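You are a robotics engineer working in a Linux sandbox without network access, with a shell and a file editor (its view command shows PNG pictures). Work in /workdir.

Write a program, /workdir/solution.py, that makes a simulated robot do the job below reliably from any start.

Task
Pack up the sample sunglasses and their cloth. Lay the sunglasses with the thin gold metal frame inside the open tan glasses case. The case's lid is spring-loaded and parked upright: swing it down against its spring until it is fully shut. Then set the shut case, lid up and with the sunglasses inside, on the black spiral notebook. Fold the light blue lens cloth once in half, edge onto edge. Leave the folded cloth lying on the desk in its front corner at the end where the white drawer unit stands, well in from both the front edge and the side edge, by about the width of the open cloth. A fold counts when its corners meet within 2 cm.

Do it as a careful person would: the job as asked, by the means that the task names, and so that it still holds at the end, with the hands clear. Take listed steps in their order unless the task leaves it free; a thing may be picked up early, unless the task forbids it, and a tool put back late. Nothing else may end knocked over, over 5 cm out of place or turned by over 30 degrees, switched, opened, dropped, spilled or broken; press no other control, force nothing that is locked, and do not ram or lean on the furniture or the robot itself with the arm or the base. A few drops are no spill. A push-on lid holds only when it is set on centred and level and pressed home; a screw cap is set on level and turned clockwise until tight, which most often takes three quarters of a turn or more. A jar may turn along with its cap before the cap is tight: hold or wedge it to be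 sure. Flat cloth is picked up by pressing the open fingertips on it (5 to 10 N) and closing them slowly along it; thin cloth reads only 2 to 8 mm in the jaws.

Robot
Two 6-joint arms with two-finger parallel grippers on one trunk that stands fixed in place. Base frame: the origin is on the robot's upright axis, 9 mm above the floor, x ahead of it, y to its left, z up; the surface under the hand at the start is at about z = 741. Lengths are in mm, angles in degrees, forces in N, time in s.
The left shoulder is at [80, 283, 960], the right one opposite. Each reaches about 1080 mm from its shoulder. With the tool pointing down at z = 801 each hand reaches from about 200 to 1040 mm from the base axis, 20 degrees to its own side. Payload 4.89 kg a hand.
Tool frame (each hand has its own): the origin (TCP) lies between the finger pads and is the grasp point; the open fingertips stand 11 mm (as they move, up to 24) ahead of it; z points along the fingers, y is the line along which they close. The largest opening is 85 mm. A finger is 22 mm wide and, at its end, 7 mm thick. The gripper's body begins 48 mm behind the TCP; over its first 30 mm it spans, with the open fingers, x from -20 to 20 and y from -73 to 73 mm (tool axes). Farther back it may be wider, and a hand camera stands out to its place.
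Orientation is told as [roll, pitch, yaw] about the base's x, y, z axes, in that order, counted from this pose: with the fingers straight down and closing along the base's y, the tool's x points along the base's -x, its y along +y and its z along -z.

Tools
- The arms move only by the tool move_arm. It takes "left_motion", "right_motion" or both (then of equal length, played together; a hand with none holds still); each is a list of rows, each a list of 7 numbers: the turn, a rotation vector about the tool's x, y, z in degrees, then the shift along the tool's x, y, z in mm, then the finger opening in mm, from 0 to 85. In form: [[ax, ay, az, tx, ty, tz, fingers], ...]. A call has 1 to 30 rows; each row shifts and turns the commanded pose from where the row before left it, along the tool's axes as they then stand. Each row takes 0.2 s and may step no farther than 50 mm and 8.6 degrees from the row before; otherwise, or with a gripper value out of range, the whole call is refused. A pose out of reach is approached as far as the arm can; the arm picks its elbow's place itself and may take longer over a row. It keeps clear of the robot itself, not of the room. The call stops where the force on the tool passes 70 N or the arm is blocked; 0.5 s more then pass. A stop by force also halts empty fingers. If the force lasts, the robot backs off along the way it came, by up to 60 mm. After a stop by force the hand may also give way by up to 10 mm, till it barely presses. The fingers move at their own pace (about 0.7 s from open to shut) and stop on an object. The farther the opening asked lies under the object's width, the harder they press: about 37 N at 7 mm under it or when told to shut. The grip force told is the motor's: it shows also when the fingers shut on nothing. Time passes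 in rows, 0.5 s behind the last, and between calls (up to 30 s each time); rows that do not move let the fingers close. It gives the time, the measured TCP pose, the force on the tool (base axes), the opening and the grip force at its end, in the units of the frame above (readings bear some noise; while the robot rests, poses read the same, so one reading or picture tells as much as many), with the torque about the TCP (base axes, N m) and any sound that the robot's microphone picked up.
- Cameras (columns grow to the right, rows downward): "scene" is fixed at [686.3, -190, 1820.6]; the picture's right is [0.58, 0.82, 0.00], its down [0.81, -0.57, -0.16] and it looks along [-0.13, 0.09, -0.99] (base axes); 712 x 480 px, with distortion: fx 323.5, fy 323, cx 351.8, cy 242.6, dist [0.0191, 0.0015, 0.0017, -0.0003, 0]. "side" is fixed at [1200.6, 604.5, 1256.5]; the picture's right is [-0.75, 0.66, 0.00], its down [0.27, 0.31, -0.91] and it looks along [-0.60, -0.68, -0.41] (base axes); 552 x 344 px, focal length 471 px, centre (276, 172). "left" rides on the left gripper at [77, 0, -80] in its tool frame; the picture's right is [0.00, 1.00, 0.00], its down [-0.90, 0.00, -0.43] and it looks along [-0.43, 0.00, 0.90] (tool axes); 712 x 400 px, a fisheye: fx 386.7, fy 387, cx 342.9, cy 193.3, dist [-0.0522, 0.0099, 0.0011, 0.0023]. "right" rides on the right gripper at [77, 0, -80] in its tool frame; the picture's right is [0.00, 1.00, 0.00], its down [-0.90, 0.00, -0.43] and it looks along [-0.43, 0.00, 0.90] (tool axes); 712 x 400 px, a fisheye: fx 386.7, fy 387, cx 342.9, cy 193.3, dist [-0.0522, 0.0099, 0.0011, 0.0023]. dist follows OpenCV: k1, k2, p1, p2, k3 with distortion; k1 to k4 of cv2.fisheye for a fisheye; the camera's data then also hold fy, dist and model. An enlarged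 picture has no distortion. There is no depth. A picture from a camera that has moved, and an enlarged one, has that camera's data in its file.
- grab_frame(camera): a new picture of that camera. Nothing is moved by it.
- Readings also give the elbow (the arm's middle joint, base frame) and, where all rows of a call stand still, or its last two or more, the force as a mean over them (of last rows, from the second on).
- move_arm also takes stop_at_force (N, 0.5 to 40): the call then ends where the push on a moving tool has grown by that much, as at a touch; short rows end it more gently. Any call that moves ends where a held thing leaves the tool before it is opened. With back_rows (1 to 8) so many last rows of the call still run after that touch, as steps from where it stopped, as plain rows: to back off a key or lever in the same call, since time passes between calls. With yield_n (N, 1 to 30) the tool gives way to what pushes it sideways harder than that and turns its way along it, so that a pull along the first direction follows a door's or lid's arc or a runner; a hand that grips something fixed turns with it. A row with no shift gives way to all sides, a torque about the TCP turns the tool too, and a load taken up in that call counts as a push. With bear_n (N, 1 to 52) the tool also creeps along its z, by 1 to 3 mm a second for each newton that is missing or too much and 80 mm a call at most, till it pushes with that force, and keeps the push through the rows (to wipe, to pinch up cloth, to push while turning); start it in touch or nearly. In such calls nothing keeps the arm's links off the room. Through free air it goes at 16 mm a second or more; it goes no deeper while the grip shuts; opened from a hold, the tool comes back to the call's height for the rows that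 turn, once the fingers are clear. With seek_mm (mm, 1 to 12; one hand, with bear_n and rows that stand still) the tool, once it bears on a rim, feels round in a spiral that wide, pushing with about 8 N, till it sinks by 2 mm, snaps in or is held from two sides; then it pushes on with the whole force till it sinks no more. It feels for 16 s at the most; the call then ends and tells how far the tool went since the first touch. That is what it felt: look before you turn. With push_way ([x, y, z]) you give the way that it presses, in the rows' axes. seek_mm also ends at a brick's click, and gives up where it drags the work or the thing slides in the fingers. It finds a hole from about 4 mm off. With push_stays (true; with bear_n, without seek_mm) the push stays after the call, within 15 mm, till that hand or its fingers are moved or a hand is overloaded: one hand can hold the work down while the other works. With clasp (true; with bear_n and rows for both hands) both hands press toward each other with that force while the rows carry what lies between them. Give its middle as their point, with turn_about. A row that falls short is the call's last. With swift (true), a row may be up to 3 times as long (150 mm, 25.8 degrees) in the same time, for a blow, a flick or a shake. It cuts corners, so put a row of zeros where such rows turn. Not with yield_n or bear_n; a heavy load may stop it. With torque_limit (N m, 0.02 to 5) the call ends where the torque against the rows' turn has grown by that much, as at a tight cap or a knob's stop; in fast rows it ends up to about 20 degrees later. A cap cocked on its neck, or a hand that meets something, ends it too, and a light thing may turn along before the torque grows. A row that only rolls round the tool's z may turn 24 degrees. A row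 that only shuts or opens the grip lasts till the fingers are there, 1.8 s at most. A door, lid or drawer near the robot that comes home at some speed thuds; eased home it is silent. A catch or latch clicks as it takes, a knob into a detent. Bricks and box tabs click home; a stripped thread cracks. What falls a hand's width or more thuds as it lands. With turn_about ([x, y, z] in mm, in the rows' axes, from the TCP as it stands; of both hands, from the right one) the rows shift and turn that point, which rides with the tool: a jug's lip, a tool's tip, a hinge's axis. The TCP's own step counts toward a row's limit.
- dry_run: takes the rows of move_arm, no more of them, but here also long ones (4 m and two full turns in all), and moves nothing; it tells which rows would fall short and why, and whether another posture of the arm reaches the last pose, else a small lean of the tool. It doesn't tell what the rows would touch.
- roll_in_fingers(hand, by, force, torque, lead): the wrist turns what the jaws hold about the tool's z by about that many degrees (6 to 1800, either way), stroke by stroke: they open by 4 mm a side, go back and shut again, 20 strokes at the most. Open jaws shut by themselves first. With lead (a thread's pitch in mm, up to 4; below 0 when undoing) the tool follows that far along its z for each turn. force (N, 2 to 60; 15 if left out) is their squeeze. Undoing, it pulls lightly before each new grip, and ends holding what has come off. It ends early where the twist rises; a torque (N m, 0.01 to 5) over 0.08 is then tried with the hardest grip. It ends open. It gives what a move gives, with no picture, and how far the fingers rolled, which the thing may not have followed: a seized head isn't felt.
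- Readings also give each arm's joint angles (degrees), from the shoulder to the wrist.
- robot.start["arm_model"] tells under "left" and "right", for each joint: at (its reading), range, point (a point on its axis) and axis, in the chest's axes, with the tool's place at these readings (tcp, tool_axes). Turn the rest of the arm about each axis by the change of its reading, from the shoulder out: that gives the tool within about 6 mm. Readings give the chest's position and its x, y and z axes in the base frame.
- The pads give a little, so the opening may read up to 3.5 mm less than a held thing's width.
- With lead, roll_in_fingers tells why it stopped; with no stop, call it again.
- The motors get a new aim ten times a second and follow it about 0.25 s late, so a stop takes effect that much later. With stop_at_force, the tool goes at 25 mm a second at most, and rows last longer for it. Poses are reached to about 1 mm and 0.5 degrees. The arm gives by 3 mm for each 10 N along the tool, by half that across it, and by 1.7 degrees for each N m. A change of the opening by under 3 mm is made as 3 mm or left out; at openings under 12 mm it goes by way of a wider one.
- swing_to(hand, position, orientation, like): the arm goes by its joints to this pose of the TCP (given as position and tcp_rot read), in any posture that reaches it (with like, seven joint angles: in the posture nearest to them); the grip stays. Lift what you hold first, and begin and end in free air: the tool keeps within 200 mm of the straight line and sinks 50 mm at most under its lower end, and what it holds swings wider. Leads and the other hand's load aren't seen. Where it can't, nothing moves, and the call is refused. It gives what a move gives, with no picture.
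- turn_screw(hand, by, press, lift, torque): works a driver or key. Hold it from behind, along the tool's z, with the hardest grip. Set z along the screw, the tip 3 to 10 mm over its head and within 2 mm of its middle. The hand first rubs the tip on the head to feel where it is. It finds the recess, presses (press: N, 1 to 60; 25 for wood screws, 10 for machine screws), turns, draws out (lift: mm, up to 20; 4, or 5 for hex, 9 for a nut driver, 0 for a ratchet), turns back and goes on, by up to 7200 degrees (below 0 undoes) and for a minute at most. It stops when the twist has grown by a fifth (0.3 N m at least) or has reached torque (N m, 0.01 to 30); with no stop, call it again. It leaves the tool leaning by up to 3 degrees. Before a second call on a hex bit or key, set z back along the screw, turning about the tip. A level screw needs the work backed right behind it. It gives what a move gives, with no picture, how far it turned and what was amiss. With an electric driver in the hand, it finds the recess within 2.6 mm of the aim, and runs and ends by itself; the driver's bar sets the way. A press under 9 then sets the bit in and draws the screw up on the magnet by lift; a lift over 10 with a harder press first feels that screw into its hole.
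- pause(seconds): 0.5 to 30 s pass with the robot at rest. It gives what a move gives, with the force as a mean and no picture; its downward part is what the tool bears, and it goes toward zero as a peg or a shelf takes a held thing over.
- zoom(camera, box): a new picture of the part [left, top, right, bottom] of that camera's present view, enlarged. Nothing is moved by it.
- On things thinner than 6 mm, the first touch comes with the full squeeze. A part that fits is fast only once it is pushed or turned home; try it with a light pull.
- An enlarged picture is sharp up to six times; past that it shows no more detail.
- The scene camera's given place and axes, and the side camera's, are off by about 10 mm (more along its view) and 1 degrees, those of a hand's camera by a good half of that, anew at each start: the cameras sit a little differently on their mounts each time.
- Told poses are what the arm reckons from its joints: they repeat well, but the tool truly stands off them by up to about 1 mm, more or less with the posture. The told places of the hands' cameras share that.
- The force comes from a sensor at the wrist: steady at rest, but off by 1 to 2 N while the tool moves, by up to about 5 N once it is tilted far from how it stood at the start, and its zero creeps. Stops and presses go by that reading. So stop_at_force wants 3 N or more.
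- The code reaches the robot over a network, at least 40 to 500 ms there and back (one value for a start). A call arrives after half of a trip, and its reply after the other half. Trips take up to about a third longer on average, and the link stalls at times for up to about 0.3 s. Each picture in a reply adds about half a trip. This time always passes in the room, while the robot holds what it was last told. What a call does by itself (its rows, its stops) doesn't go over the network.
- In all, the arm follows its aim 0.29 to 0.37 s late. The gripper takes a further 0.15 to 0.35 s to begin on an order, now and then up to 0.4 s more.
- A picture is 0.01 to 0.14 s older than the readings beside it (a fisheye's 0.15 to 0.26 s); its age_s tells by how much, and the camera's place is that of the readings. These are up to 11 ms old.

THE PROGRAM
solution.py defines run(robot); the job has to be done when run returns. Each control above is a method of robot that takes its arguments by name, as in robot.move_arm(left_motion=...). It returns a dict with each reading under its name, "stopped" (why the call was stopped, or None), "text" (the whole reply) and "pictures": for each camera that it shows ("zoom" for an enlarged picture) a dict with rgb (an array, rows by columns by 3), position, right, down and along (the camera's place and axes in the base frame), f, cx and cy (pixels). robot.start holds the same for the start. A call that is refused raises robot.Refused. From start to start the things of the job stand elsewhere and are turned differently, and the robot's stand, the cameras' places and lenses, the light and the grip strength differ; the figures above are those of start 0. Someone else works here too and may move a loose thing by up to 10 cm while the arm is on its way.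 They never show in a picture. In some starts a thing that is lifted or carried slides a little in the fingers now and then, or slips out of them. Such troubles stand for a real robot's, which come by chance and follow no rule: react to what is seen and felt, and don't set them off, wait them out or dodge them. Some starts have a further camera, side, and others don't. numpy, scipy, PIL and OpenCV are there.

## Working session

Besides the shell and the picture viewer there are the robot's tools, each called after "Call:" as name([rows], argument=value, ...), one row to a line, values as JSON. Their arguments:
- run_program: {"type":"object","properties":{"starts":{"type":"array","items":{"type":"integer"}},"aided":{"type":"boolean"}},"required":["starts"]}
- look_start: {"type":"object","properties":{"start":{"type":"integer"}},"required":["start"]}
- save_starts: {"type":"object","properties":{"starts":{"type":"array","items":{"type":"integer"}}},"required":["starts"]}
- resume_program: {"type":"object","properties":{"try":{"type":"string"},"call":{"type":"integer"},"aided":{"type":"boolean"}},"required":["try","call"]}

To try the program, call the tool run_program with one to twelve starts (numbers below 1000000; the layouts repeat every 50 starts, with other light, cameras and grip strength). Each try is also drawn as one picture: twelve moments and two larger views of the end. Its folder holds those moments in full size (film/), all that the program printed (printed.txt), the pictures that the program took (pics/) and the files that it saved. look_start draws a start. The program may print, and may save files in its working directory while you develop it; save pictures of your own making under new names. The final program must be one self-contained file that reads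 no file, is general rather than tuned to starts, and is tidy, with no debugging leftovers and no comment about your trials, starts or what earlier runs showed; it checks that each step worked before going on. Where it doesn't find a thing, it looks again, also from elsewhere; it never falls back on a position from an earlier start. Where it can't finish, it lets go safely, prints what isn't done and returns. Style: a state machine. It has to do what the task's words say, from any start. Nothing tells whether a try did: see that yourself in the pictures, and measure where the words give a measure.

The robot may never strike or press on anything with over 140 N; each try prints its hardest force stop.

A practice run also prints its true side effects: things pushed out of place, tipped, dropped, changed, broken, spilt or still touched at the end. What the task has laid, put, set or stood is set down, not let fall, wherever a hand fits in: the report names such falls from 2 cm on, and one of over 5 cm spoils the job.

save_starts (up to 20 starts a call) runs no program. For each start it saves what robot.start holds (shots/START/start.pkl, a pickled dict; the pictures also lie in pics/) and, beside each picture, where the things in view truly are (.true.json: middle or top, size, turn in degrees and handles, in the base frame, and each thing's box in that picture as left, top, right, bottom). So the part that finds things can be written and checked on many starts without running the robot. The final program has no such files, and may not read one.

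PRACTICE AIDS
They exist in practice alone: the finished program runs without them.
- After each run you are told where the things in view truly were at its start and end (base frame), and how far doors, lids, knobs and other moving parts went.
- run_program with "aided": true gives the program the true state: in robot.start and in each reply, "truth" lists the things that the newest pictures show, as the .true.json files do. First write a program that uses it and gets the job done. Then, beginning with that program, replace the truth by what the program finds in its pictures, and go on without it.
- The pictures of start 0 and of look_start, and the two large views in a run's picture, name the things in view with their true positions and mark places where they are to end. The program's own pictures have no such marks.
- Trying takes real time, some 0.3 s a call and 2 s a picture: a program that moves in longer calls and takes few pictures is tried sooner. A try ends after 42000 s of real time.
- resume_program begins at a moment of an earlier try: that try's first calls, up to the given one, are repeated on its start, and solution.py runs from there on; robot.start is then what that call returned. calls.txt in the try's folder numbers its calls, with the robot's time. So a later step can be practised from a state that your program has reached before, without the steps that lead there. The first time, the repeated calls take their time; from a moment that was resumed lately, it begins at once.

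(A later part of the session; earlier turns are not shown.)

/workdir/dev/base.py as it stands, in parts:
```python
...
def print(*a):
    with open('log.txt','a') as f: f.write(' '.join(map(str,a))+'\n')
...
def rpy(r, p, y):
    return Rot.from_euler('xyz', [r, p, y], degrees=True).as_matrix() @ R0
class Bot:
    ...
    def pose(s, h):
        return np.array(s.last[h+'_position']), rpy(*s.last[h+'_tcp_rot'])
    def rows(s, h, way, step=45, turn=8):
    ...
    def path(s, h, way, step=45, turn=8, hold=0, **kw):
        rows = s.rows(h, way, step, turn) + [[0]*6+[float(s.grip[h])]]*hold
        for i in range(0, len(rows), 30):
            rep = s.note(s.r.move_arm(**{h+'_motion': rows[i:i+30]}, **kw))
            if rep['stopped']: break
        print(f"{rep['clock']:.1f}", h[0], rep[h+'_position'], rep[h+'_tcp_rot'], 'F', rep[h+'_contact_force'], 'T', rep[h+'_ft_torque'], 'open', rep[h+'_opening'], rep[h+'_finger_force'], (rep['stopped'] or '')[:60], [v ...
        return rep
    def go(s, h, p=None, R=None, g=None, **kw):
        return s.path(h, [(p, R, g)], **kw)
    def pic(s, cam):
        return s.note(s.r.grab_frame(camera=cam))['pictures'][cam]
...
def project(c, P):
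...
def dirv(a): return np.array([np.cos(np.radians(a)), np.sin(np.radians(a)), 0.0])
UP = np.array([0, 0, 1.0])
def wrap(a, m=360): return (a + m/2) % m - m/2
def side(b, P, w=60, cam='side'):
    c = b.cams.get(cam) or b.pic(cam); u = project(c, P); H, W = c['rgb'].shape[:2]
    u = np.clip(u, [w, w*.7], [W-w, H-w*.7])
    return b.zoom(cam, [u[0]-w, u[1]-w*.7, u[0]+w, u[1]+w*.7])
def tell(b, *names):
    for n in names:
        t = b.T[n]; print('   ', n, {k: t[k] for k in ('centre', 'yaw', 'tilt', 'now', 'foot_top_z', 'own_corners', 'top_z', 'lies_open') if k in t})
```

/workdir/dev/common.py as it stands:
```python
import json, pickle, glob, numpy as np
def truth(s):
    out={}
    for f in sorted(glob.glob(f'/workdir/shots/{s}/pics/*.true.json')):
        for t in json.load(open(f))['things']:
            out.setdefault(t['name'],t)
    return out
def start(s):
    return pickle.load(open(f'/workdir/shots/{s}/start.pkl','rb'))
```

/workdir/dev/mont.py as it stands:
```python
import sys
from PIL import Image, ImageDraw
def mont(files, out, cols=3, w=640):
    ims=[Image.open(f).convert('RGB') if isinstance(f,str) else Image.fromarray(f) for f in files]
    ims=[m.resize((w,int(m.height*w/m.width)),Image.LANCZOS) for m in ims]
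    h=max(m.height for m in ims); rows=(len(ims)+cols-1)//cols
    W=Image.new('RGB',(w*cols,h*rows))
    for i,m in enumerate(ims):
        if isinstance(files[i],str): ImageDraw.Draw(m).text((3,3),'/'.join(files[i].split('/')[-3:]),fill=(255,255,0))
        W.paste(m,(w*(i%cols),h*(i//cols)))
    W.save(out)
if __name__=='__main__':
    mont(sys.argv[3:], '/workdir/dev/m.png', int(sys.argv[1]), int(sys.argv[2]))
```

```bash
cd /workdir; R=$(ls -d runs/* | tail -1); cat $R/log.txt | cut -c1-200 | sed 's/ T \[.*\] open/ open/'; python3 dev/mont.py 4 480 $(ls $R/pics/*.png | grep -v 000_ )
```

```text
3.3 r [408.5, -203.5, 865.6] [0.0, 0.0, 94.2] F [-0.2, -0.2, -0.7] open 40.3 0.1  
5.1 r [408.2, -203.7, 778.3] [0.1, 0.1, 94.2] F [0.5, -0.2, -0.1] open 40.3 0.1  
7.3 r [408.6, -203.9, 769.4] [0.0, 0.1, 94.2] F [-0.6, 0.1, -0.3] open 40.3 0.1 stopped in row 7 (right hand): the force on the tool changed 
9.2 r [409.2, -203.7, 768.7] [-0.5, 0.1, 94.1] F [-0.2, -1.3, 6.2] open 40.9 1.3  
15.4 r [409.3, -203.6, 771.1] [0.0, 0.2, 94.0] F [-2.3, -0.8, 8.2] open 1.6 22.2  
    lens cloth {'centre': [455.0, -200.0, 748.0], 'own_corners': [[379.0, -135.0, 746.0], [385.0, -272.0, 746.0], [532.0, -272.0, 746.0], [524.0, -122.0, 746.0]], 'top_z': 761.0, 'lies_open': 0.91}
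18.6 r [411.2, -203.6, 794.0] [0.2, 0.2, 94.0] F [-0.2, -0.5, -0.2] open 1.6 22.6  
    lens cloth {'centre': [453.0, -201.0, 755.0], 'own_corners': [[385.0, -134.0, 769.0], [391.0, -274.0, 767.0], [527.0, -273.0, 746.0], [520.0, -123.0, 746.0]], 'top_z': 784.0, 'lies_open': 0.86}
22.8 r [474.6, -199.0, 831.2] [-0.5, -0.2, 94.5] F [-0.5, -0.5, 0.6] open 1.6 22.0  
    lens cloth {'centre': [478.0, -199.0, 772.0], 'own_corners': [[435.0, -137.0, 808.0], [448.0, -265.0, 803.0], [526.0, -273.0, 746.0], [522.0, -123.0, 746.0]], 'top_z': 821.0, 'lies_open': 0.49}
26.7 r [530.4, -194.0, 803.5] [0.1, 0.2, 94.0] F [-0.8, -0.4, -0.4] open 1.6 21.6  
    lens cloth {'centre': [510.0, -196.0, 760.0], 'own_corners': [[496.0, -129.0, 779.0], [511.0, -265.0, 776.0], [539.0, -270.0, 746.0], [526.0, -120.0, 746.0]], 'top_z': 793.0, 'lies_open': 0.38}
29.7 r [538.9, -195.0, 776.3] [0.0, -0.3, 94.0] F [-0.2, -0.4, 0.1] open 1.6 22.3  
    lens cloth {'centre': [512.0, -196.0, 749.0], 'own_corners': [[507.0, -128.0, 751.0], [523.0, -266.0, 748.0], [535.0, -270.0, 746.0], [524.0, -121.0, 746.0]], 'top_z': 766.0, 'lies_open': 0.44}
32.8 r [538.8, -195.0, 776.0] [0.0, -0.3, 94.5] F [-0.3, -0.4, 0.5] open 24.8 0.0  
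    lens cloth {'centre': [513.0, -196.0, 750.0], 'own_corners': [[518.0, -125.0, 768.0], [528.0, -266.0, 763.0], [535.0, -270.0, 746.0], [524.0, -121.0, 746.0]], 'top_z': 768.0, 'lies_open': 0.48}
36.4 r [538.3, -194.9, 816.1] [0.0, -0.3, 94.5] F [0.2, -0.1, -0.3] open 24.8 0.2  
38.0 r [471.4, -198.3, 915.8] [-0.2, -0.3, 94.5] F [-0.7, 0.4, 0.0] open 24.8 0.1  
    lens cloth {'centre': [513.0, -196.0, 750.0], 'own_corners': [[519.0, -125.0, 768.0], [528.0, -266.0, 764.0], [535.0, -270.0, 746.0], [524.0, -121.0, 746.0]], 'top_z': 768.0, 'lies_open': 0.48}
```

View /workdir/dev/m.png

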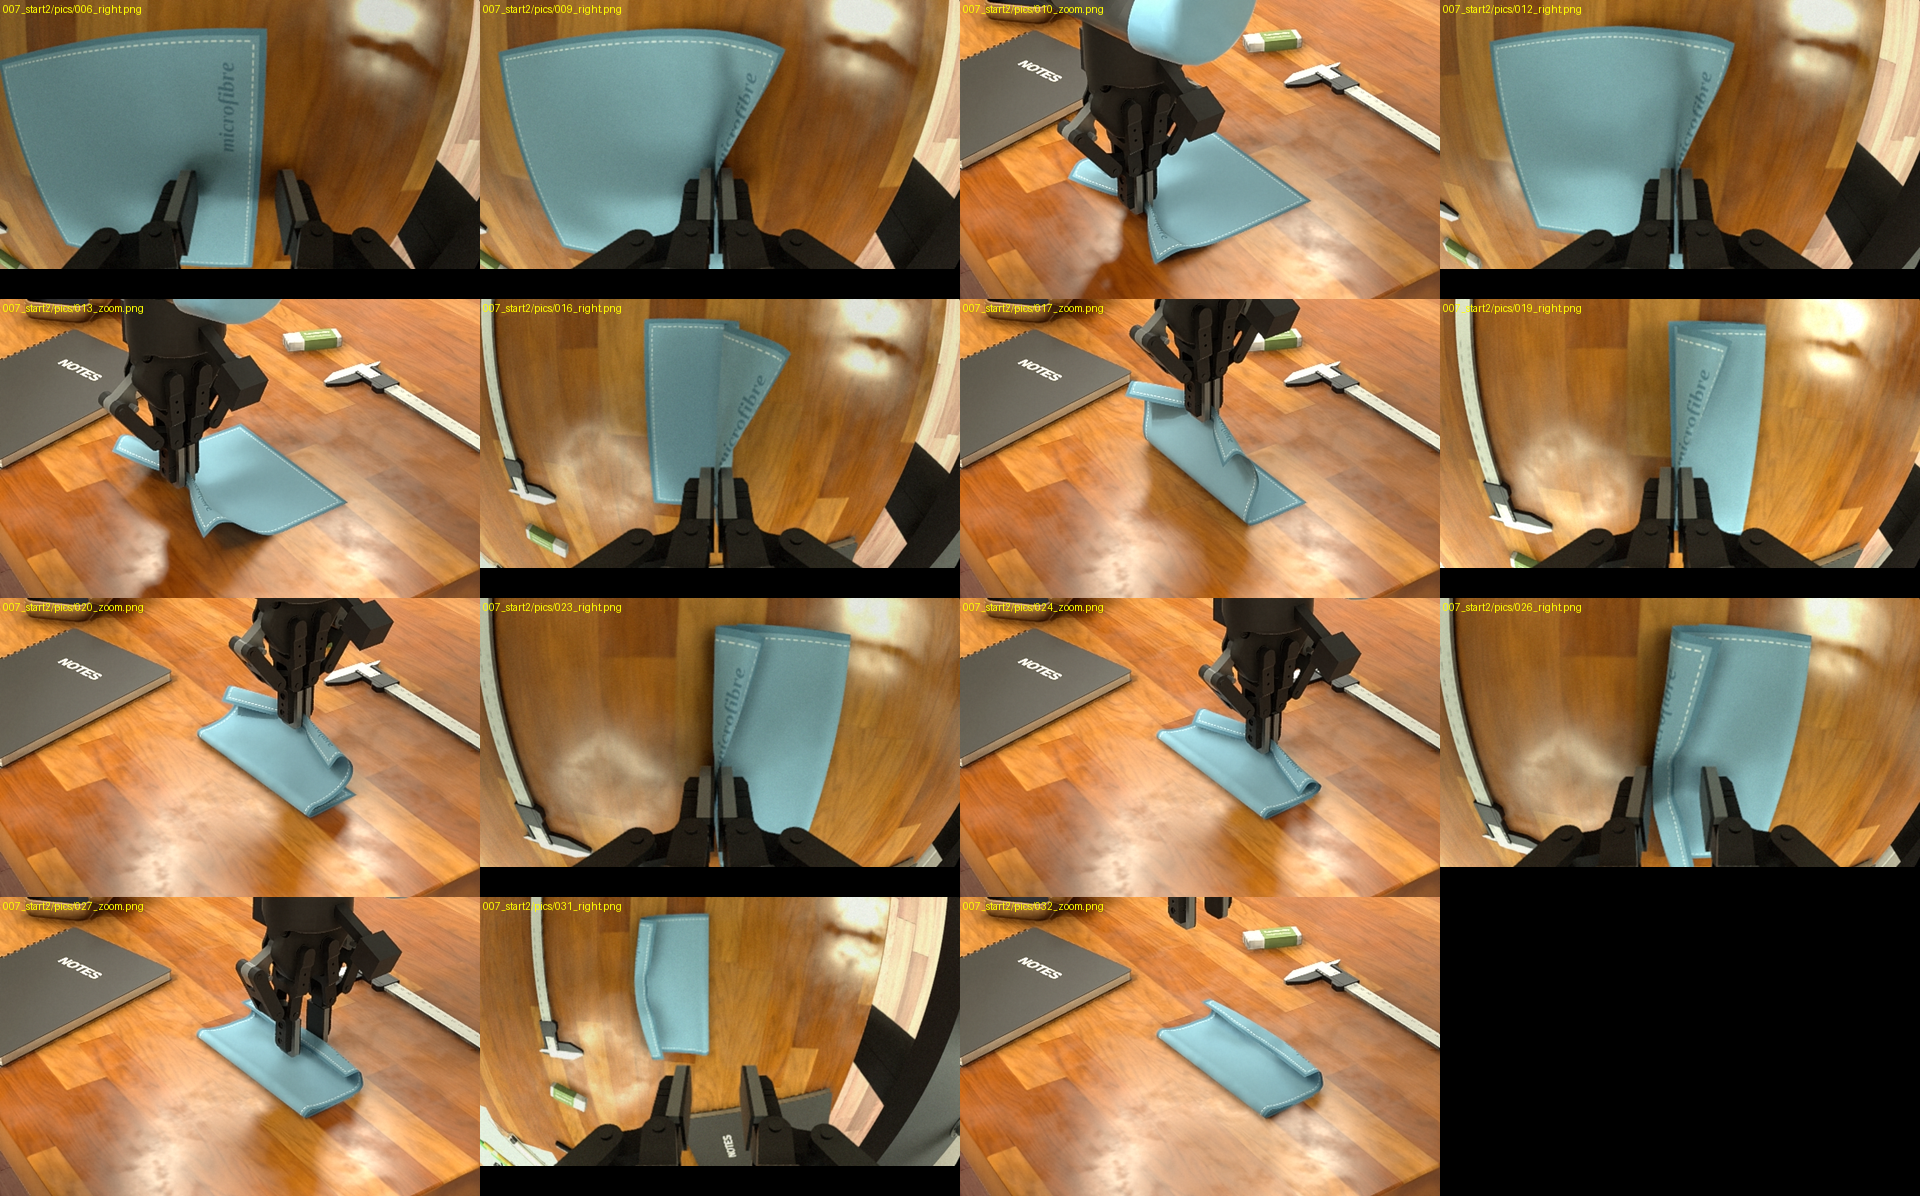

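```bash
cd /workdir && cat > dev/e4.py <<'EOF'
def run(robot):
    b = Bot(robot); h = 'right'
    z0 = b.T['notebook']['foot_top_z'][0]
    for k, w, inn in ((0, 24, 17), (2, 20, 11), (1, 30, 23)):
        l = b.T['lens cloth']; co = np.array(l['own_corners'])
        L = co.mean(0); L[2] = z0
        M = (co[k]+co[(k+1)%4])/2; M[2] = z0
        e = L-M; yaw = np.degrees(np.arctan2(e[1], e[0])); d = dirv(yaw)
        R = rpy(0, 0, wrap(yaw+90-45, 180)+45)
        P = M + d*(inn-w/2)
        def see(): side(b, P+UP*20, 50); tell(b, 'lens cloth')
        b.path(h, [(P+UP*70, R, w), (P+UP*32, R, w)], step=30)
        b.go(h, P+UP*10, R, step=2, stop_at_force=3)
        b.path(h, [(None, None, x) for x in [w, w, *np.linspace(w, 0, 7)[1:]]], hold=2, bear_n=7); b.pic(h); see()
        p = b.pose(h)[0]
        b.go(h, p+UP*25+d*3, step=8); see()
        b.go(h, p+UP*3, step=8)
        b.go(h, g=30, hold=1)
        b.go(h, p+UP*50, step=15); see()
EOF
cat dev/base.py dev/e4.py > solution.py
```

```text
(no output)
```

Call:
run_program(starts=[2], aided=true)

```text
start 2: the program ran to its end; ended at 68 s after 33 calls; force stops 0; side effects: none; picture: runs/008_start2/film.png
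truly, at the start (base frame, mm): gold sunglasses middle [448.0, 403.0, 762.0], turned -69.0 degrees; tan case top [521.0, 231.0, 748.0], turned -135.0 degrees; tan case lid middle [564.0, 188.0, 804.0], turned to 100.0 degrees (shut 0.0, open 100.0); tan glasses case middle [521.0, 231.0, 757.0], turned -135.0 degrees; notebook middle [384.0, 25.0, 752.0], turned -74.0 degrees; lens cloth middle [471.0, -199.0, 746.0], its own corners [[391.0, -129.0, 746.0], [402.0, -279.0, 746.0], [552.0, -268.0, 746.0], [541.0, -119.0, 746.0]], 100% lying open; desk right corner top [471.0, -204.0, 746.0], turned -90.0 degrees; eraser middle [671.0, -28.0, 752.0], turned -20.0 degrees; caliper slide middle [668.0, -135.0, 749.0], slid to 0.0 (shut 0.0, open 150.0); gold sunglasses outer arm middle [465.0, 396.0, 748.0], turned to 1.2 degrees (shut 0.0, open 86.0); gold sunglasses inner arm middle [454.0, 419.0, 753.0], turned to -0.0 degrees (shut 0.0, open 86.0); caliper middle [665.0, -202.0, 748.0], turned -90.0 degrees; black felt pen cap middle [727.0, 120.0, 752.0], turned -120.0 degrees; ruler roller middle [846.0, 224.0, 755.0], turned to 0.1 degrees (shut 0.0, open 360.0); rolling ruler middle [864.0, 234.0, 756.0], turned -60.0 degrees
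truly, at the end (base frame, mm): gold sunglasses middle [448.0, 403.0, 762.0], turned -69.0 degrees; tan case top [521.0, 231.0, 748.0], turned -135.0 degrees; tan case lid middle [564.0, 188.0, 804.0], turned to 100.0 degrees (shut 0.0, open 100.0); tan glasses case middle [521.0, 231.0, 757.0], turned -135.0 degrees; notebook middle [384.0, 25.0, 752.0], turned -74.0 degrees; lens cloth middle [473.0, -212.0, 749.0], its own corners [[397.0, -143.0, 758.0], [411.0, -284.0, 773.0], [546.0, -284.0, 746.0], [545.0, -137.0, 746.0]], 90% lying open; desk right corner top [471.0, -204.0, 746.0], turned -90.0 degrees; caliper middle [665.0, -202.0, 748.0], turned -90.0 degrees; caliper slide middle [668.0, -135.0, 749.0], slid to 0.0 (shut 0.0, open 150.0); gold sunglasses outer arm middle [465.0, 396.0, 748.0], turned to 1.2 degrees (shut 0.0, open 86.0); gold sunglasses inner arm middle [454.0, 419.0, 753.0], turned to -0.0 degrees (shut 0.0, open 86.0); eraser middle [671.0, -28.0, 752.0], turned -20.0 degrees; black felt pen cap middle [727.0, 120.0, 752.0], turned -120.0 degrees; ruler roller middle [846.0, 224.0, 755.0], turned to 0.1 degrees (shut 0.0, open 360.0); rolling ruler middle [864.0, 234.0, 756.0], turned -60.0 degrees
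truly, parts that move: tan case lid turns from 0 (shut) to 100 (open) degrees: 100 at the start, 100 to 100 on the way, 100 at the end; caliper slide slides from 0 (shut) to 150 (open) mm: 0 at the start, 0 to 0 on the way, 0 at the end; gold sunglasses outer arm turns from 0 (shut) to 86 (open) degrees: 1.2 at the start, 1.2 to 1.2 on the way, 1.2 at the end; gold sunglasses inner arm turns from 0 (shut) to 86 (open) degrees: -0 at the start, -0 to -0 on the way, -0 at the end; ruler roller turns from 0 (shut) to 360 (open) degrees: 0.1 at the start, 0.1 to 0.1 on the way, 0.1 at the end
```

```bash
cd /workdir; R=$(ls -d runs/* | tail -1); cat $R/log.txt | cut -c1-220 | sed 's/ T \[.*\] open/ open/' | grep -E "cloth|open [0-9]\."; python3 dev/mont.py 4 450 $(ls $R/pics/*.png | grep -v 000_ )
```

```text
14.8 r [401.7, -203.4, 770.9] [-0.2, -0.2, 93.9] F [-0.3, 0.7, 4.4] open 1.6 35.7  
    lens cloth {'centre': [461.0, -201.0, 747.0], 'own_corners': [[387.0, -137.0, 769.0], [392.0, -271.0, 766.0], [538.0, -272.0, 746.0], [531.0, -122.0, 746.0]], 'top_z': 769.0, 'lies_open': 0.97}
17.6 r [404.5, -203.7, 793.2] [-0.1, -0.1, 93.9] F [-0.5, -0.3, -0.4] open 1.6 36.1  
    lens cloth {'centre': [459.0, -201.0, 752.0], 'own_corners': [[394.0, -135.0, 787.0], [401.0, -272.0, 787.0], [536.0, -272.0, 746.0], [528.0, -122.0, 746.0]], 'top_z': 787.0, 'lies_open': 0.93}
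19.6 r [402.1, -203.3, 774.6] [-0.1, -0.1, 93.9] F [0.1, 0.0, 0.3] open 1.6 35.6  
    lens cloth {'centre': [461.0, -200.0, 747.0], 'own_corners': [[385.0, -131.0, 758.0], [391.0, -275.0, 759.0], [539.0, -273.0, 746.0], [533.0, -123.0, 746.0]], 'top_z': 759.0, 'lies_open': 0.99}
36.6 r [535.7, -197.9, 770.7] [0.2, 0.0, 92.0] F [-2.2, -1.0, 7.0] open 0.0 18.5  
    lens cloth {'centre': [472.0, -200.0, 748.0], 'own_corners': [[396.0, -130.0, 758.0], [402.0, -275.0, 759.0], [550.0, -269.0, 746.0], [544.0, -125.0, 746.0]], 'top_z': 759.0, 'lies_open': 0.96}
39.3 r [531.7, -198.1, 792.2] [0.2, 0.0, 92.0] F [-1.3, 0.2, -1.1] open 0.0 18.4  
    lens cloth {'centre': [472.0, -200.0, 747.0], 'own_corners': [[396.0, -130.0, 758.0], [402.0, -275.0, 759.0], [550.0, -270.0, 746.0], [543.0, -124.0, 746.0]], 'top_z': 759.0, 'lies_open': 0.97}
41.4 r [535.9, -197.8, 774.1] [0.3, 0.0, 92.0] F [-0.8, -0.5, -0.3] open 0.0 18.1  
    lens cloth {'centre': [472.0, -200.0, 747.0], 'own_corners': [[396.0, -130.0, 758.0], [402.0, -275.0, 759.0], [550.0, -270.0, 746.0], [543.0, -124.0, 746.0]], 'top_z': 759.0, 'lies_open': 0.97}
58.4 r [476.1, -264.9, 770.8] [0.1, -0.3, 2.6] F [-2.0, -1.2, 12.3] open 1.6 35.8  
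    lens cloth {'centre': [473.0, -213.0, 749.0], 'own_corners': [[396.0, -144.0, 757.0], [423.0, -281.0, 781.0], [543.0, -284.0, 746.0], [544.0, -138.0, 746.0]], 'top_z': 781.0, 'lies_open': 0.87}
61.2 r [475.4, -261.7, 793.7] [0.1, -0.2, 2.6] F [-0.4, -0.5, -0.3] open 1.6 35.5  
    lens cloth {'centre': [473.0, -212.0, 756.0], 'own_corners': [[397.0, -143.0, 755.0], [421.0, -271.0, 803.0], [541.0, -284.0, 764.0], [545.0, -140.0, 746.0]], 'top_z': 803.0, 'lies_open': 0.83}
63.2 r [476.4, -264.5, 773.8] [0.1, -0.2, 2.6] F [-0.1, 0.0, -0.7] open 1.6 36.0  
    lens cloth {'centre': [473.0, -212.0, 749.0], 'own_corners': [[397.0, -143.0, 758.0], [411.0, -284.0, 773.0], [546.0, -284.0, 746.0], [545.0, -137.0, 746.0]], 'top_z': 773.0, 'lies_open': 0.9}
```

View /workdir/dev/m.png

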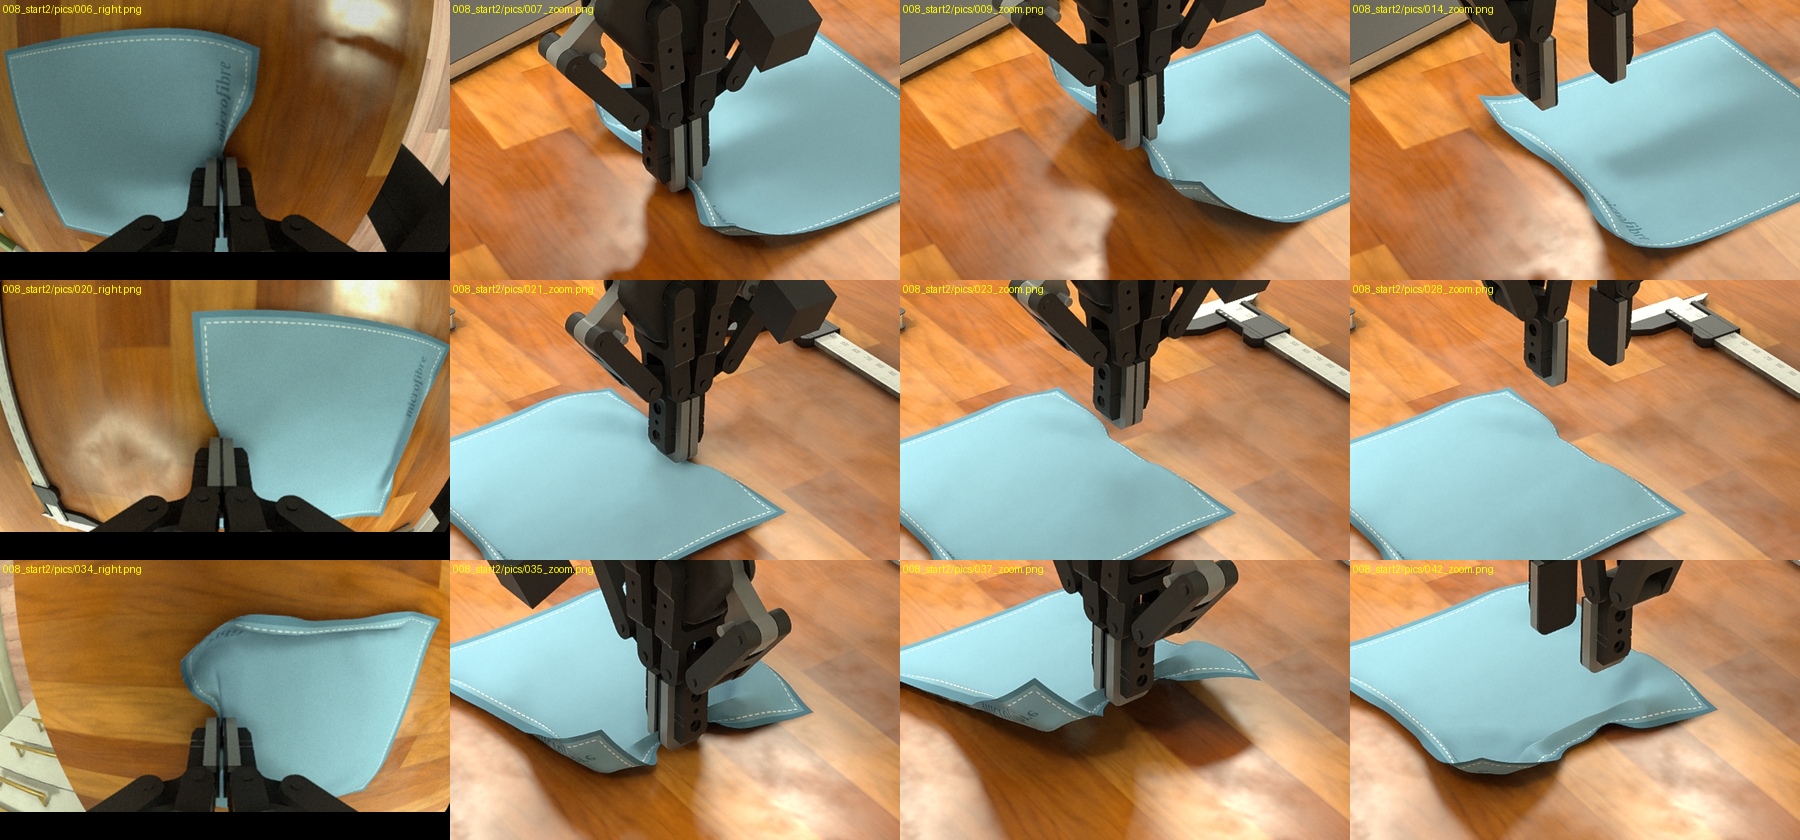

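```bash
cd /workdir && cat > dev/e4.py <<'EOF'
def run(robot):
    b = Bot(robot); h = 'right'
    l = b.T['lens cloth']; co = np.array(l['own_corners']); z0 = b.T['notebook']['foot_top_z'][0]
    L = co.mean(0); L[2] = z0
    e = co[2]-co[1]; yaw = np.degrees(np.arctan2(e[1], e[0])); d = dirv(yaw)
    R = rpy(0, 0, yaw+90)
    def see(): side(b, L+UP*30, 70); tell(b, 'lens cloth')
    w, inn = 25, 18
    P = L - d*(75-inn+w/2)
    b.path(h, [(P+UP*70, R, w), (P+UP*32, R, w)], step=30)
    b.go(h, P+UP*10, R, step=2, stop_at_force=3)
    b.path(h, [(None, None, x) for x in [w, w, 21, 17, 13, 0]], hold=4, bear_n=7); see()
    p = b.pose(h)[0]; tip = p.copy(); tip[2] = z0
    S = 134
    def arc(a):
        Q = rpy(45*a/180, 0, yaw+90)
        Q = Rot.from_rotvec(dirv(yaw+90)*45*min(1, a/150), degrees=True).as_matrix() @ R
        t = tip + d*S/2*(1-np.cos(np.radians(a))) + UP*(55*np.sin(np.radians(a))+12*a/180+1)
        return (t - Q[:, 2]*23.5, Q, None)
    b.path(h, [arc(a) for a in range(6, 91, 6)]); see()
    b.path(h, [arc(a) for a in range(96, 151, 6)]); b.pic(h); see()
    b.path(h, [arc(a) for a in range(156, 181, 6)]); b.pic(h); see()
    b.go(h, g=14, hold=2); see()
    p, Q = b.pose(h)
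    b.go(h, p-Q[:,2]*40, step=5); see()
    b.go(h, L+UP*170, R); b.pic(h); see()
EOF
cat dev/base.py dev/e4.py > solution.py
cd dev; cat > t1.py <<'EOF'
from common import *; from base import project; import cv2; from mont import mont
out=[]
for s in (1,4,7):
    d=start(s); T=truth(s); c=d['pictures']['scene']; k=T['desk right corner']; K=np.array(k['top']); a=np.radians(k['yaw']+90)
    ex=np.array([np.cos(a),np.sin(a),0]); ey=np.array([-np.sin(a),np.cos(a),0])
    g=np.arange(300,-300,-1.0); P=K+g[:,None,None]*ex+g[None,:,None]*ey
    u=project(c,P).astype(np.float32); im=cv2.remap(c['rgb'],u[...,0],u[...,1],cv2.INTER_CUBIC)
    cv2.rectangle(im,(140,180),(460,420),(0,255,0)); im[::50,::2]=255; im[::2,::50]=255; out.append(im)
mont(out,'m2.png',3,500)
EOF
python3 t1.py
```

```text
(no output)
```

Call:
run_program(starts=[2], aided=true)

```text
start 2: the program ran to its end; ended at 31 s after 19 calls; force stops 0; side effects: none; picture: runs/009_start2/film.png
truly, at the start (base frame, mm): gold sunglasses middle [448.0, 403.0, 762.0], turned -69.0 degrees; tan case top [521.0, 231.0, 748.0], turned -135.0 degrees; tan case lid middle [564.0, 188.0, 804.0], turned to 100.0 degrees (shut 0.0, open 100.0); tan glasses case middle [521.0, 231.0, 757.0], turned -135.0 degrees; notebook middle [384.0, 25.0, 752.0], turned -74.0 degrees; lens cloth middle [471.0, -199.0, 746.0], its own corners [[391.0, -129.0, 746.0], [402.0, -279.0, 746.0], [552.0, -268.0, 746.0], [541.0, -119.0, 746.0]], 100% lying open; desk right corner top [471.0, -204.0, 746.0], turned -90.0 degrees; eraser middle [671.0, -28.0, 752.0], turned -20.0 degrees; caliper slide middle [668.0, -135.0, 749.0], slid to 0.0 (shut 0.0, open 150.0); gold sunglasses outer arm middle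 [465.0, 396.0, 748.0], turned to 1.2 degrees (shut 0.0, open 86.0); gold sunglasses inner arm middle [454.0, 419.0, 753.0], turned to -0.0 degrees (shut 0.0, open 86.0); caliper middle [665.0, -202.0, 748.0], turned -90.0 degrees; black felt pen cap middle [727.0, 120.0, 752.0], turned -120.0 degrees; ruler roller middle [846.0, 224.0, 755.0], turned to 0.1 degrees (shut 0.0, open 360.0); rolling ruler middle [864.0, 234.0, 756.0], turned -60.0 degrees
truly, at the end (base frame, mm): gold sunglasses middle [448.0, 403.0, 762.0], turned -69.0 degrees; tan case top [521.0, 231.0, 748.0], turned -135.0 degrees; tan case lid middle [564.0, 188.0, 804.0], turned to 100.0 degrees (shut 0.0, open 100.0); tan glasses case middle [521.0, 231.0, 757.0], turned -135.0 degrees; notebook middle [384.0, 25.0, 752.0], turned -74.0 degrees; lens cloth middle [513.0, -197.0, 748.0], its own corners [[546.0, -120.0, 746.0], [562.0, -262.0, 746.0], [549.0, -269.0, 746.0], [536.0, -120.0, 746.0]], 52% lying open; desk right corner top [471.0, -204.0, 746.0], turned -90.0 degrees; caliper middle [665.0, -202.0, 748.0], turned -90.0 degrees; caliper slide middle [668.0, -135.0, 749.0], slid to 0.0 (shut 0.0, open 150.0); gold sunglasses outer arm middle [465.0, 396.0, 748.0], turned to 1.2 degrees (shut 0.0, open 86.0); eraser middle [671.0, -28.0, 752.0], turned -20.0 degrees; gold sunglasses inner arm middle [454.0, 419.0, 753.0], turned to -0.0 degrees (shut 0.0, open 86.0); black felt pen cap middle [727.0, 120.0, 752.0], turned -120.0 degrees; ruler roller middle [846.0, 224.0, 755.0], turned to 0.1 degrees (shut 0.0, open 360.0); rolling ruler middle [864.0, 234.0, 756.0], turned -60.0 degrees
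truly, parts that move: tan case lid turns from 0 (shut) to 100 (open) degrees: 100 at the start, 100 to 100 on the way, 100 at the end; caliper slide slides from 0 (shut) to 150 (open) mm: 0 at the start, 0 to 0 on the way, 0 at the end; gold sunglasses outer arm turns from 0 (shut) to 86 (open) degrees: 1.2 at the start, 1.2 to 1.2 on the way, 1.2 at the end; gold sunglasses inner arm turns from 0 (shut) to 86 (open) degrees: -0 at the start, -0 to -0 on the way, -0 at the end; ruler roller turns from 0 (shut) to 360 (open) degrees: 0.1 at the start, 0.1 to 0.1 on the way, 0.1 at the end
```

```bash
cd /workdir; R=$(ls -d runs/* | tail -1); cat $R/log.txt | cut -c1-220 | sed 's/ T \[.*\] open/ open/' | grep -E "cloth|open [0-9]\."; python3 dev/mont.py 4 450 $(ls $R/pics/*.png | grep -v 000_ )
```

```text
9.9 r [402.0, -203.4, 770.8] [-0.3, -0.1, 94.0] F [-2.2, -1.7, 12.1] open 1.6 35.4  
    lens cloth {'centre': [460.0, -200.0, 748.0], 'own_corners': [[389.0, -141.0, 775.0], [393.0, -270.0, 767.0], [538.0, -271.0, 746.0], [530.0, -122.0, 746.0]], 'top_z': 775.0, 'lies_open': 0.96}
14.3 r [479.7, -197.6, 826.5] [27.4, 0.1, 94.5] F [-1.2, -1.4, -1.5] open 1.6 36.6  
    lens cloth {'centre': [481.0, -198.0, 766.0], 'own_corners': [[489.0, -135.0, 813.0], [476.0, -265.0, 821.0], [539.0, -271.0, 746.0], [532.0, -121.0, 746.0]], 'top_z': 821.0, 'lies_open': 0.55}
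17.8 r [542.9, -193.3, 801.3] [44.8, 0.1, 94.1] F [0.5, -0.7, -1.6] open 1.6 35.9  
    lens cloth {'centre': [508.0, -197.0, 759.0], 'own_corners': [[544.0, -132.0, 770.0], [539.0, -262.0, 800.0], [547.0, -270.0, 746.0], [536.0, -120.0, 746.0]], 'top_z': 800.0, 'lies_open': 0.48}
20.8 r [552.6, -192.1, 775.6] [44.8, 0.1, 94.1] F [1.1, -1.3, -1.7] open 1.6 36.1  
    lens cloth {'centre': [511.0, -197.0, 751.0], 'own_corners': [[546.0, -127.0, 746.0], [538.0, -257.0, 785.0], [549.0, -269.0, 746.0], [536.0, -120.0, 746.0]], 'top_z': 785.0, 'lies_open': 0.49}
    lens cloth {'centre': [512.0, -197.0, 750.0], 'own_corners': [[546.0, -123.0, 746.0], [559.0, -262.0, 761.0], [549.0, -269.0, 746.0], [536.0, -120.0, 746.0]], 'top_z': 767.0, 'lies_open': 0.51}
    lens cloth {'centre': [513.0, -197.0, 748.0], 'own_corners': [[546.0, -120.0, 746.0], [562.0, -262.0, 746.0], [549.0, -269.0, 746.0], [536.0, -120.0, 746.0]], 'top_z': 755.0, 'lies_open': 0.52}
    lens cloth {'centre': [513.0, -197.0, 748.0], 'own_corners': [[546.0, -120.0, 746.0], [562.0, -262.0, 746.0], [549.0, -269.0, 746.0], [536.0, -120.0, 746.0]], 'top_z': 755.0, 'lies_open': 0.52}
```

View /workdir/dev/m.png

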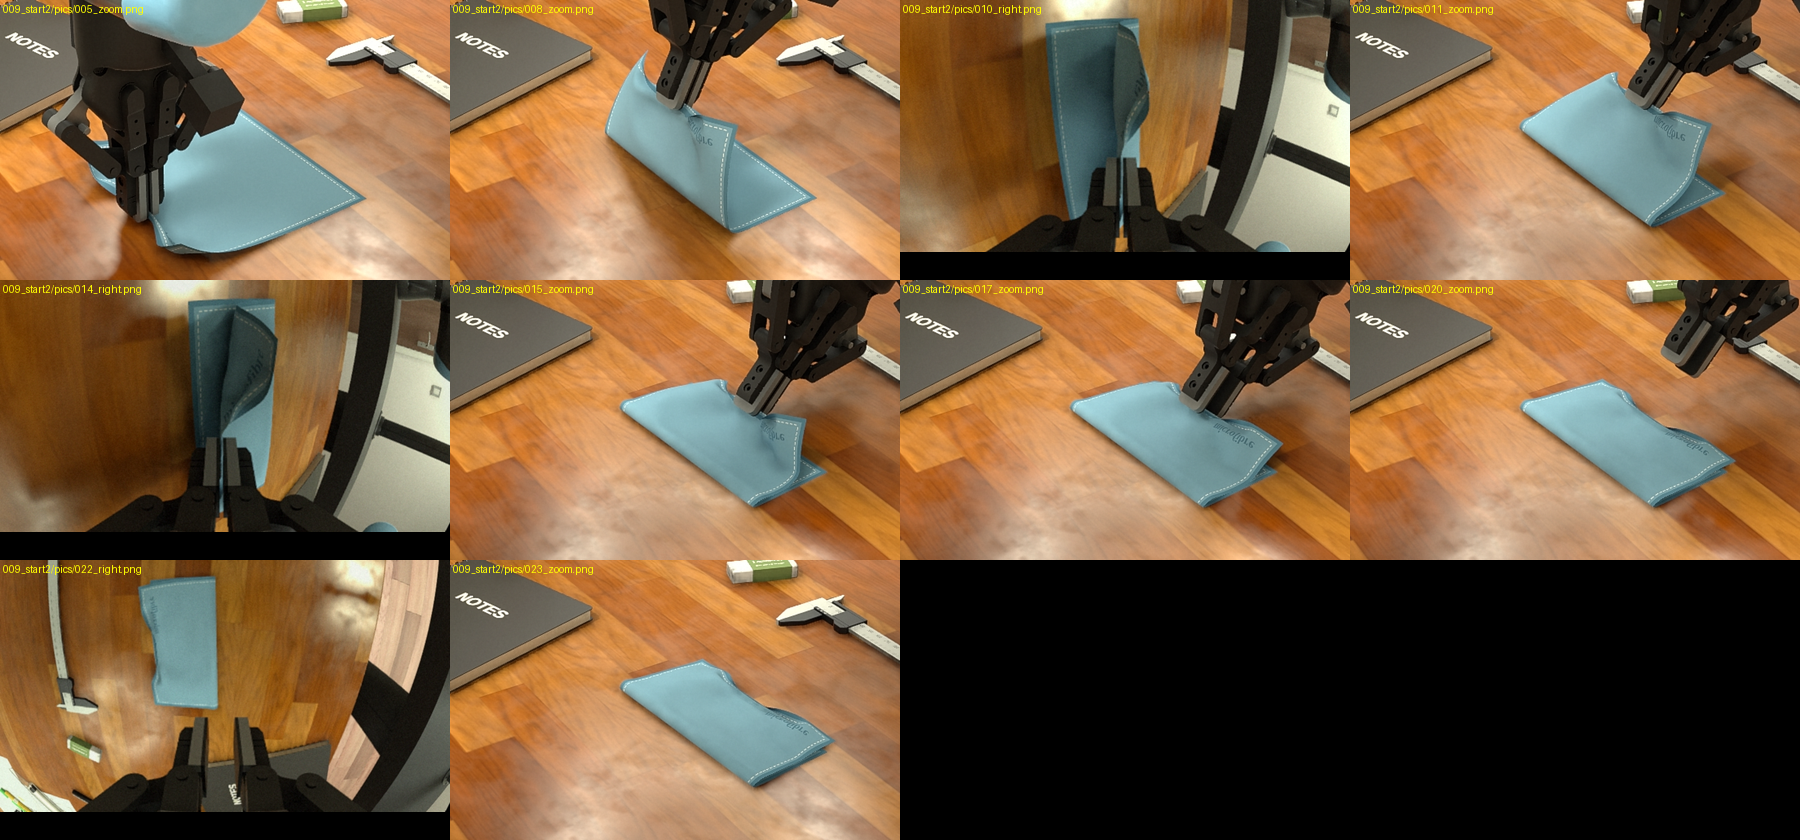

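View /workdir/dev/m2.png

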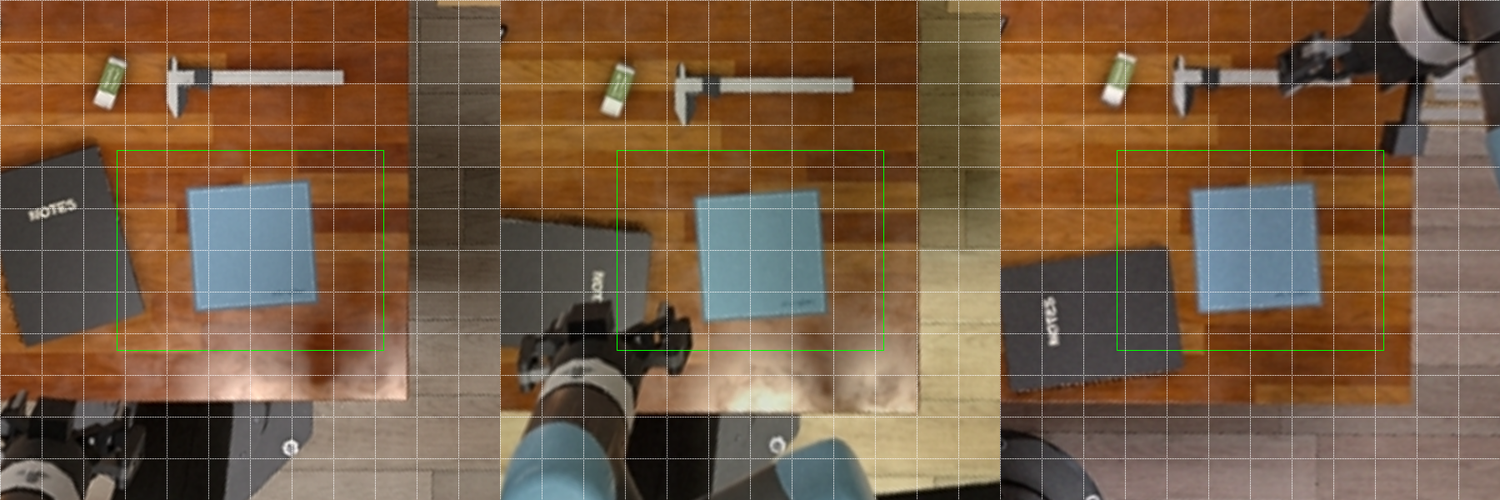

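```bash
cd /workdir && df -h . | tail -1 && cat > dev/e5.py <<'EOF'
def run(robot):
    b = Bot(robot); h = 'left'; meta = []
    note0 = b.note; prev = {}
    def note(rep):
        note0(rep)
        for n, t in b.T.items():
            if n in ('gold sunglasses', 'tan glasses case', 'notebook', 'lens cloth', 'eraser', 'caliper'):
                c = np.array(t['centre'])
                if n in prev and np.abs(c-prev[n]).max() > 2: print('      MOVED', n, prev[n], c, t.get('yaw'), t.get('tilt'))
                prev[n] = c
        return rep
    b.note = note
    def pic(h, tag):
        p = b.pic(h)
        meta.append(dict(tag=tag, hand=h, pos=b.last[h+'_position'], rot=b.last[h+'_tcp_rot'], opening=b.last[h+'_opening'], truth=json.loads(json.dumps(b.T, default=lambda a: a.tolist())), cam={k: v for k, v in p.items() if k != 'rgb'}))
        pickle.dump(meta, open('meta.pkl', 'wb'))
    def both(L, Rr):
        a = b.rows('left', [L]); c = b.rows('right', [Rr]); n = max(len(a), len(c))+2
        a += [[0]*6+[85]]*(n-len(a)); c += [[0]*6+[85]]*(n-len(c))
        r = b.note(robot.move_arm(left_motion=a, right_motion=c)); print('both', r['clock'], np.round(L[0]), r['left_position'], np.round(Rr[0]), r['right_position'], r['stopped'])
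    def view(P, yaw, pitch, dist):
        R = rpy(0, pitch, yaw); al = R @ np.array([-0.29, 0, 0.957])
        return (np.array(P) - al*dist - R @ np.array([77, 0, -80]), R, 85)
    A, B = [470, 330, 750], [450, -170, 750]
    for tag, yaw, pitch, dist in (('cal1', 70, -10, 340), ('cal2', -70, 0, 320), ('survey', 0, 17, 500)):
        both(view(A, yaw, pitch, dist), view(B, yaw, pitch, dist)); pic('left', tag); pic('right', tag)
    b.go('right', [480, -330, 1080], rpy(0, 0, 0))
    z0 = b.T['notebook']['foot_top_z'][0]
    def where(n):
        t = b.T[n]; return np.array([*t['centre'][:2], z0]), t['yaw']
    C, cy = where('tan glasses case')
    b.path(h, [view(C, cy+90, 0, 310)], hold=1); pic(h, 'case')
    for k in range(3):
        G, gy = where('gold sunglasses'); G += dirv(gy+90)*5; y = wrap(gy, 180); R = rpy(0, 0, y)
        b.go(h, G+UP*150-dirv(y)*25, R, 60, hold=1); pic(h, 'ghover')
        G, gy = where('gold sunglasses'); G += dirv(gy+90)*5; y = wrap(gy, 180); R = rpy(0, 0, y)
        b.path(h, [(G+UP*150, R, 56), (G+UP*65, R, 56)], step=25, hold=1); pic(h, 'glow')
        if np.linalg.norm(where('gold sunglasses')[0]-G) > 9:
            b.go(h, G+UP*150); continue
        b.go(h, G+UP*28, R, step=10)
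        b.go(h, g=30); b.go(h, g=19, hold=2); pic(h, 'ggrip')
        b.go(h, G+UP*140, step=20); pic(h, 'glift')
        if b.last['left_finger_force'] < 5: print('LOST'); continue
        C, cy = where('tan glasses case'); R = rpy(-10, 0, cy+180); tip = C+UP*8
        b.go(h, tip-R[:,2]*135, R, step=25, hold=1); pic(h, 'chigh')
        if b.last['left_finger_force'] < 5: print('LOST'); continue
        C, cy = where('tan glasses case'); R = rpy(-10, 0, cy+180); tip = C+UP*8
        b.path(h, [(tip-R[:,2]*135, R, None), (tip-R[:,2]*60, R, None)], step=20, hold=1); pic(h, 'clow')
        if b.last['left_finger_force'] < 5: print('LOST'); b.go(h, tip-R[:,2]*150); continue
        b.go(h, tip-R[:,2]*18, R, step=3, stop_at_force=3)
        b.go(h, g=38, hold=2)
        b.go(h, tip-R[:,2]*150, R, step=15)
        break
    C, cy = where('tan glasses case')
    b.path(h, [view(C, cy+90, 0, 270)], hold=1); pic(h, 'filled'); tell(b, 'gold sunglasses', 'tan glasses case')
    C, cy = where('tan glasses case')
    v = dirv(cy+90); H = C + v*39.5 + UP*22; R = rpy(0, 0, cy+90)
    def pt(th):
        t = 1 if th > 90 else 21; a = np.radians(th)
        return H + 78*(-v*np.cos(a)+UP*np.sin(a)) + t*(v*np.sin(a)+UP*np.cos(a)) + v*(12-t)
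    b.path(h, [(pt(100)+UP*60, R, 40), (pt(100)+UP*32, R, 40)], step=25, hold=1); pic(h, 'lid')
    b.go(h, pt(100)+UP*12, R, step=2, stop_at_force=3)
    off = b.pose(h)[0] - pt(100)
    b.path(h, [(pt(a)+off-UP*np.interp(a, [60, 80, 97, 100], [0, 1.7, 1.7, 1]), R, None) for a in range(99, 20, -3)]); tell(b, 'tan case lid')
    b.go(h, b.pose(h)[0]+UP*80)
    b.path(h, [view(C, cy+90, 17, 300)], hold=1); pic(h, 'shut')
    for k in range(3):
        C, cy = where('tan glasses case'); y = wrap(cy, 180); R = rpy(0, 0, y)
        b.go(h, C+UP*190-dirv(y)*25, R, 85, hold=1); pic(h, 'shover')
        C, cy = where('tan glasses case'); y = wrap(cy, 180); R = rpy(0, 0, y)
        b.go(h, C+UP*75, R, 85, step=25, hold=1); pic(h, 'slow')
        C, cy = where('tan glasses case')
        b.go(h, C+UP*22, R, step=4, stop_at_force=5)
        b.go(h, g=68, hold=3); pic(h, 'sgrip')
        b.go(h, C+UP*55, step=10)
        if b.last['left_finger_force'] < 5: print('LOST'); b.go(h, g=85); b.go(h, b.pose(h)[0]+UP*100); continue
        N, ny = where('notebook'); R = rpy(0, 0, wrap(ny+90-20, 180)+20)
        b.go(h, N+UP*55, R, step=25, hold=1); pic(h, 'nlow')
        if b.last['left_finger_force'] < 5: print('LOST'); b.go(h, g=85); b.go(h, b.pose(h)[0]+UP*100); continue
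        N, ny = where('notebook'); b.go(h, N+UP*55, R, step=25)
        b.go(h, N+UP*25, R, step=2, stop_at_force=4)
        b.go(h, g=85, hold=2); b.go(h, N+UP*150, R, step=20)
        break
    b.path(h, [view(N, wrap(ny, 180), 17, 340)], hold=1); pic(h, 'set')
    b.go(h, [500, 400, 1050], rpy(0,0,0))
    h = 'right'
    def cloth():
        co = np.array(b.T['lens cloth']['own_corners']); L = co.mean(0); L[2] = z0
        e = co[2]-co[1]; return L, np.degrees(np.arctan2(e[1], e[0])), co
    L, yaw, co = cloth()
    b.path(h, [view(L, yaw+90, 10, 340)], hold=1); pic(h, 'cloth')
    L, yaw, co = cloth(); d = dirv(yaw); R = rpy(0, 0, yaw+90)
    w, inn = 25, 18
    P = L - d*(75-inn+w/2)
    b.path(h, [(P+UP*70, R, w), (P+UP*32, R, w)], step=30)
    b.go(h, P+UP*10, R, step=2, stop_at_force=3)
    b.path(h, [(None, None, x) for x in [w, w, 21, 17, 13, 0]], hold=4, bear_n=7)
    tip = b.pose(h)[0].copy(); tip[2] = z0
    b.path(h, [(tip+UP*30, R, None), (tip+UP*30-d*40, R, None)], step=6); tip -= d*40; pic(h, 'pinched'); tell(b, 'lens cloth')
    S = 123
    def arc(a):
        Q = Rot.from_rotvec(dirv(yaw+90)*45*min(1, a/150), degrees=True).as_matrix() @ R
        t = tip + d*S/2*(1-np.cos(np.radians(a))) + UP*(55*np.sin(np.radians(a))+12*a/180+1)
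        return (t - Q[:, 2]*23.5, Q, None)
    b.path(h, [arc(a) for a in range(12, 133, 8)]); pic(h, 'mid'); tell(b, 'lens cloth')
    b.path(h, [arc(a) for a in range(140, 181, 8)])
    b.go(h, g=14, hold=2)
    p, Q = b.pose(h)
    b.go(h, p-Q[:,2]*40, step=8)
    b.path(h, [view(L, yaw+90, 10, 280)], hold=1); pic(h, 'folded'); tell(b, 'lens cloth')
EOF
cat dev/base.py dev/e5.py > solution.py
```

```text
/dev/vda        252G  1.7G   80G   3% /
```

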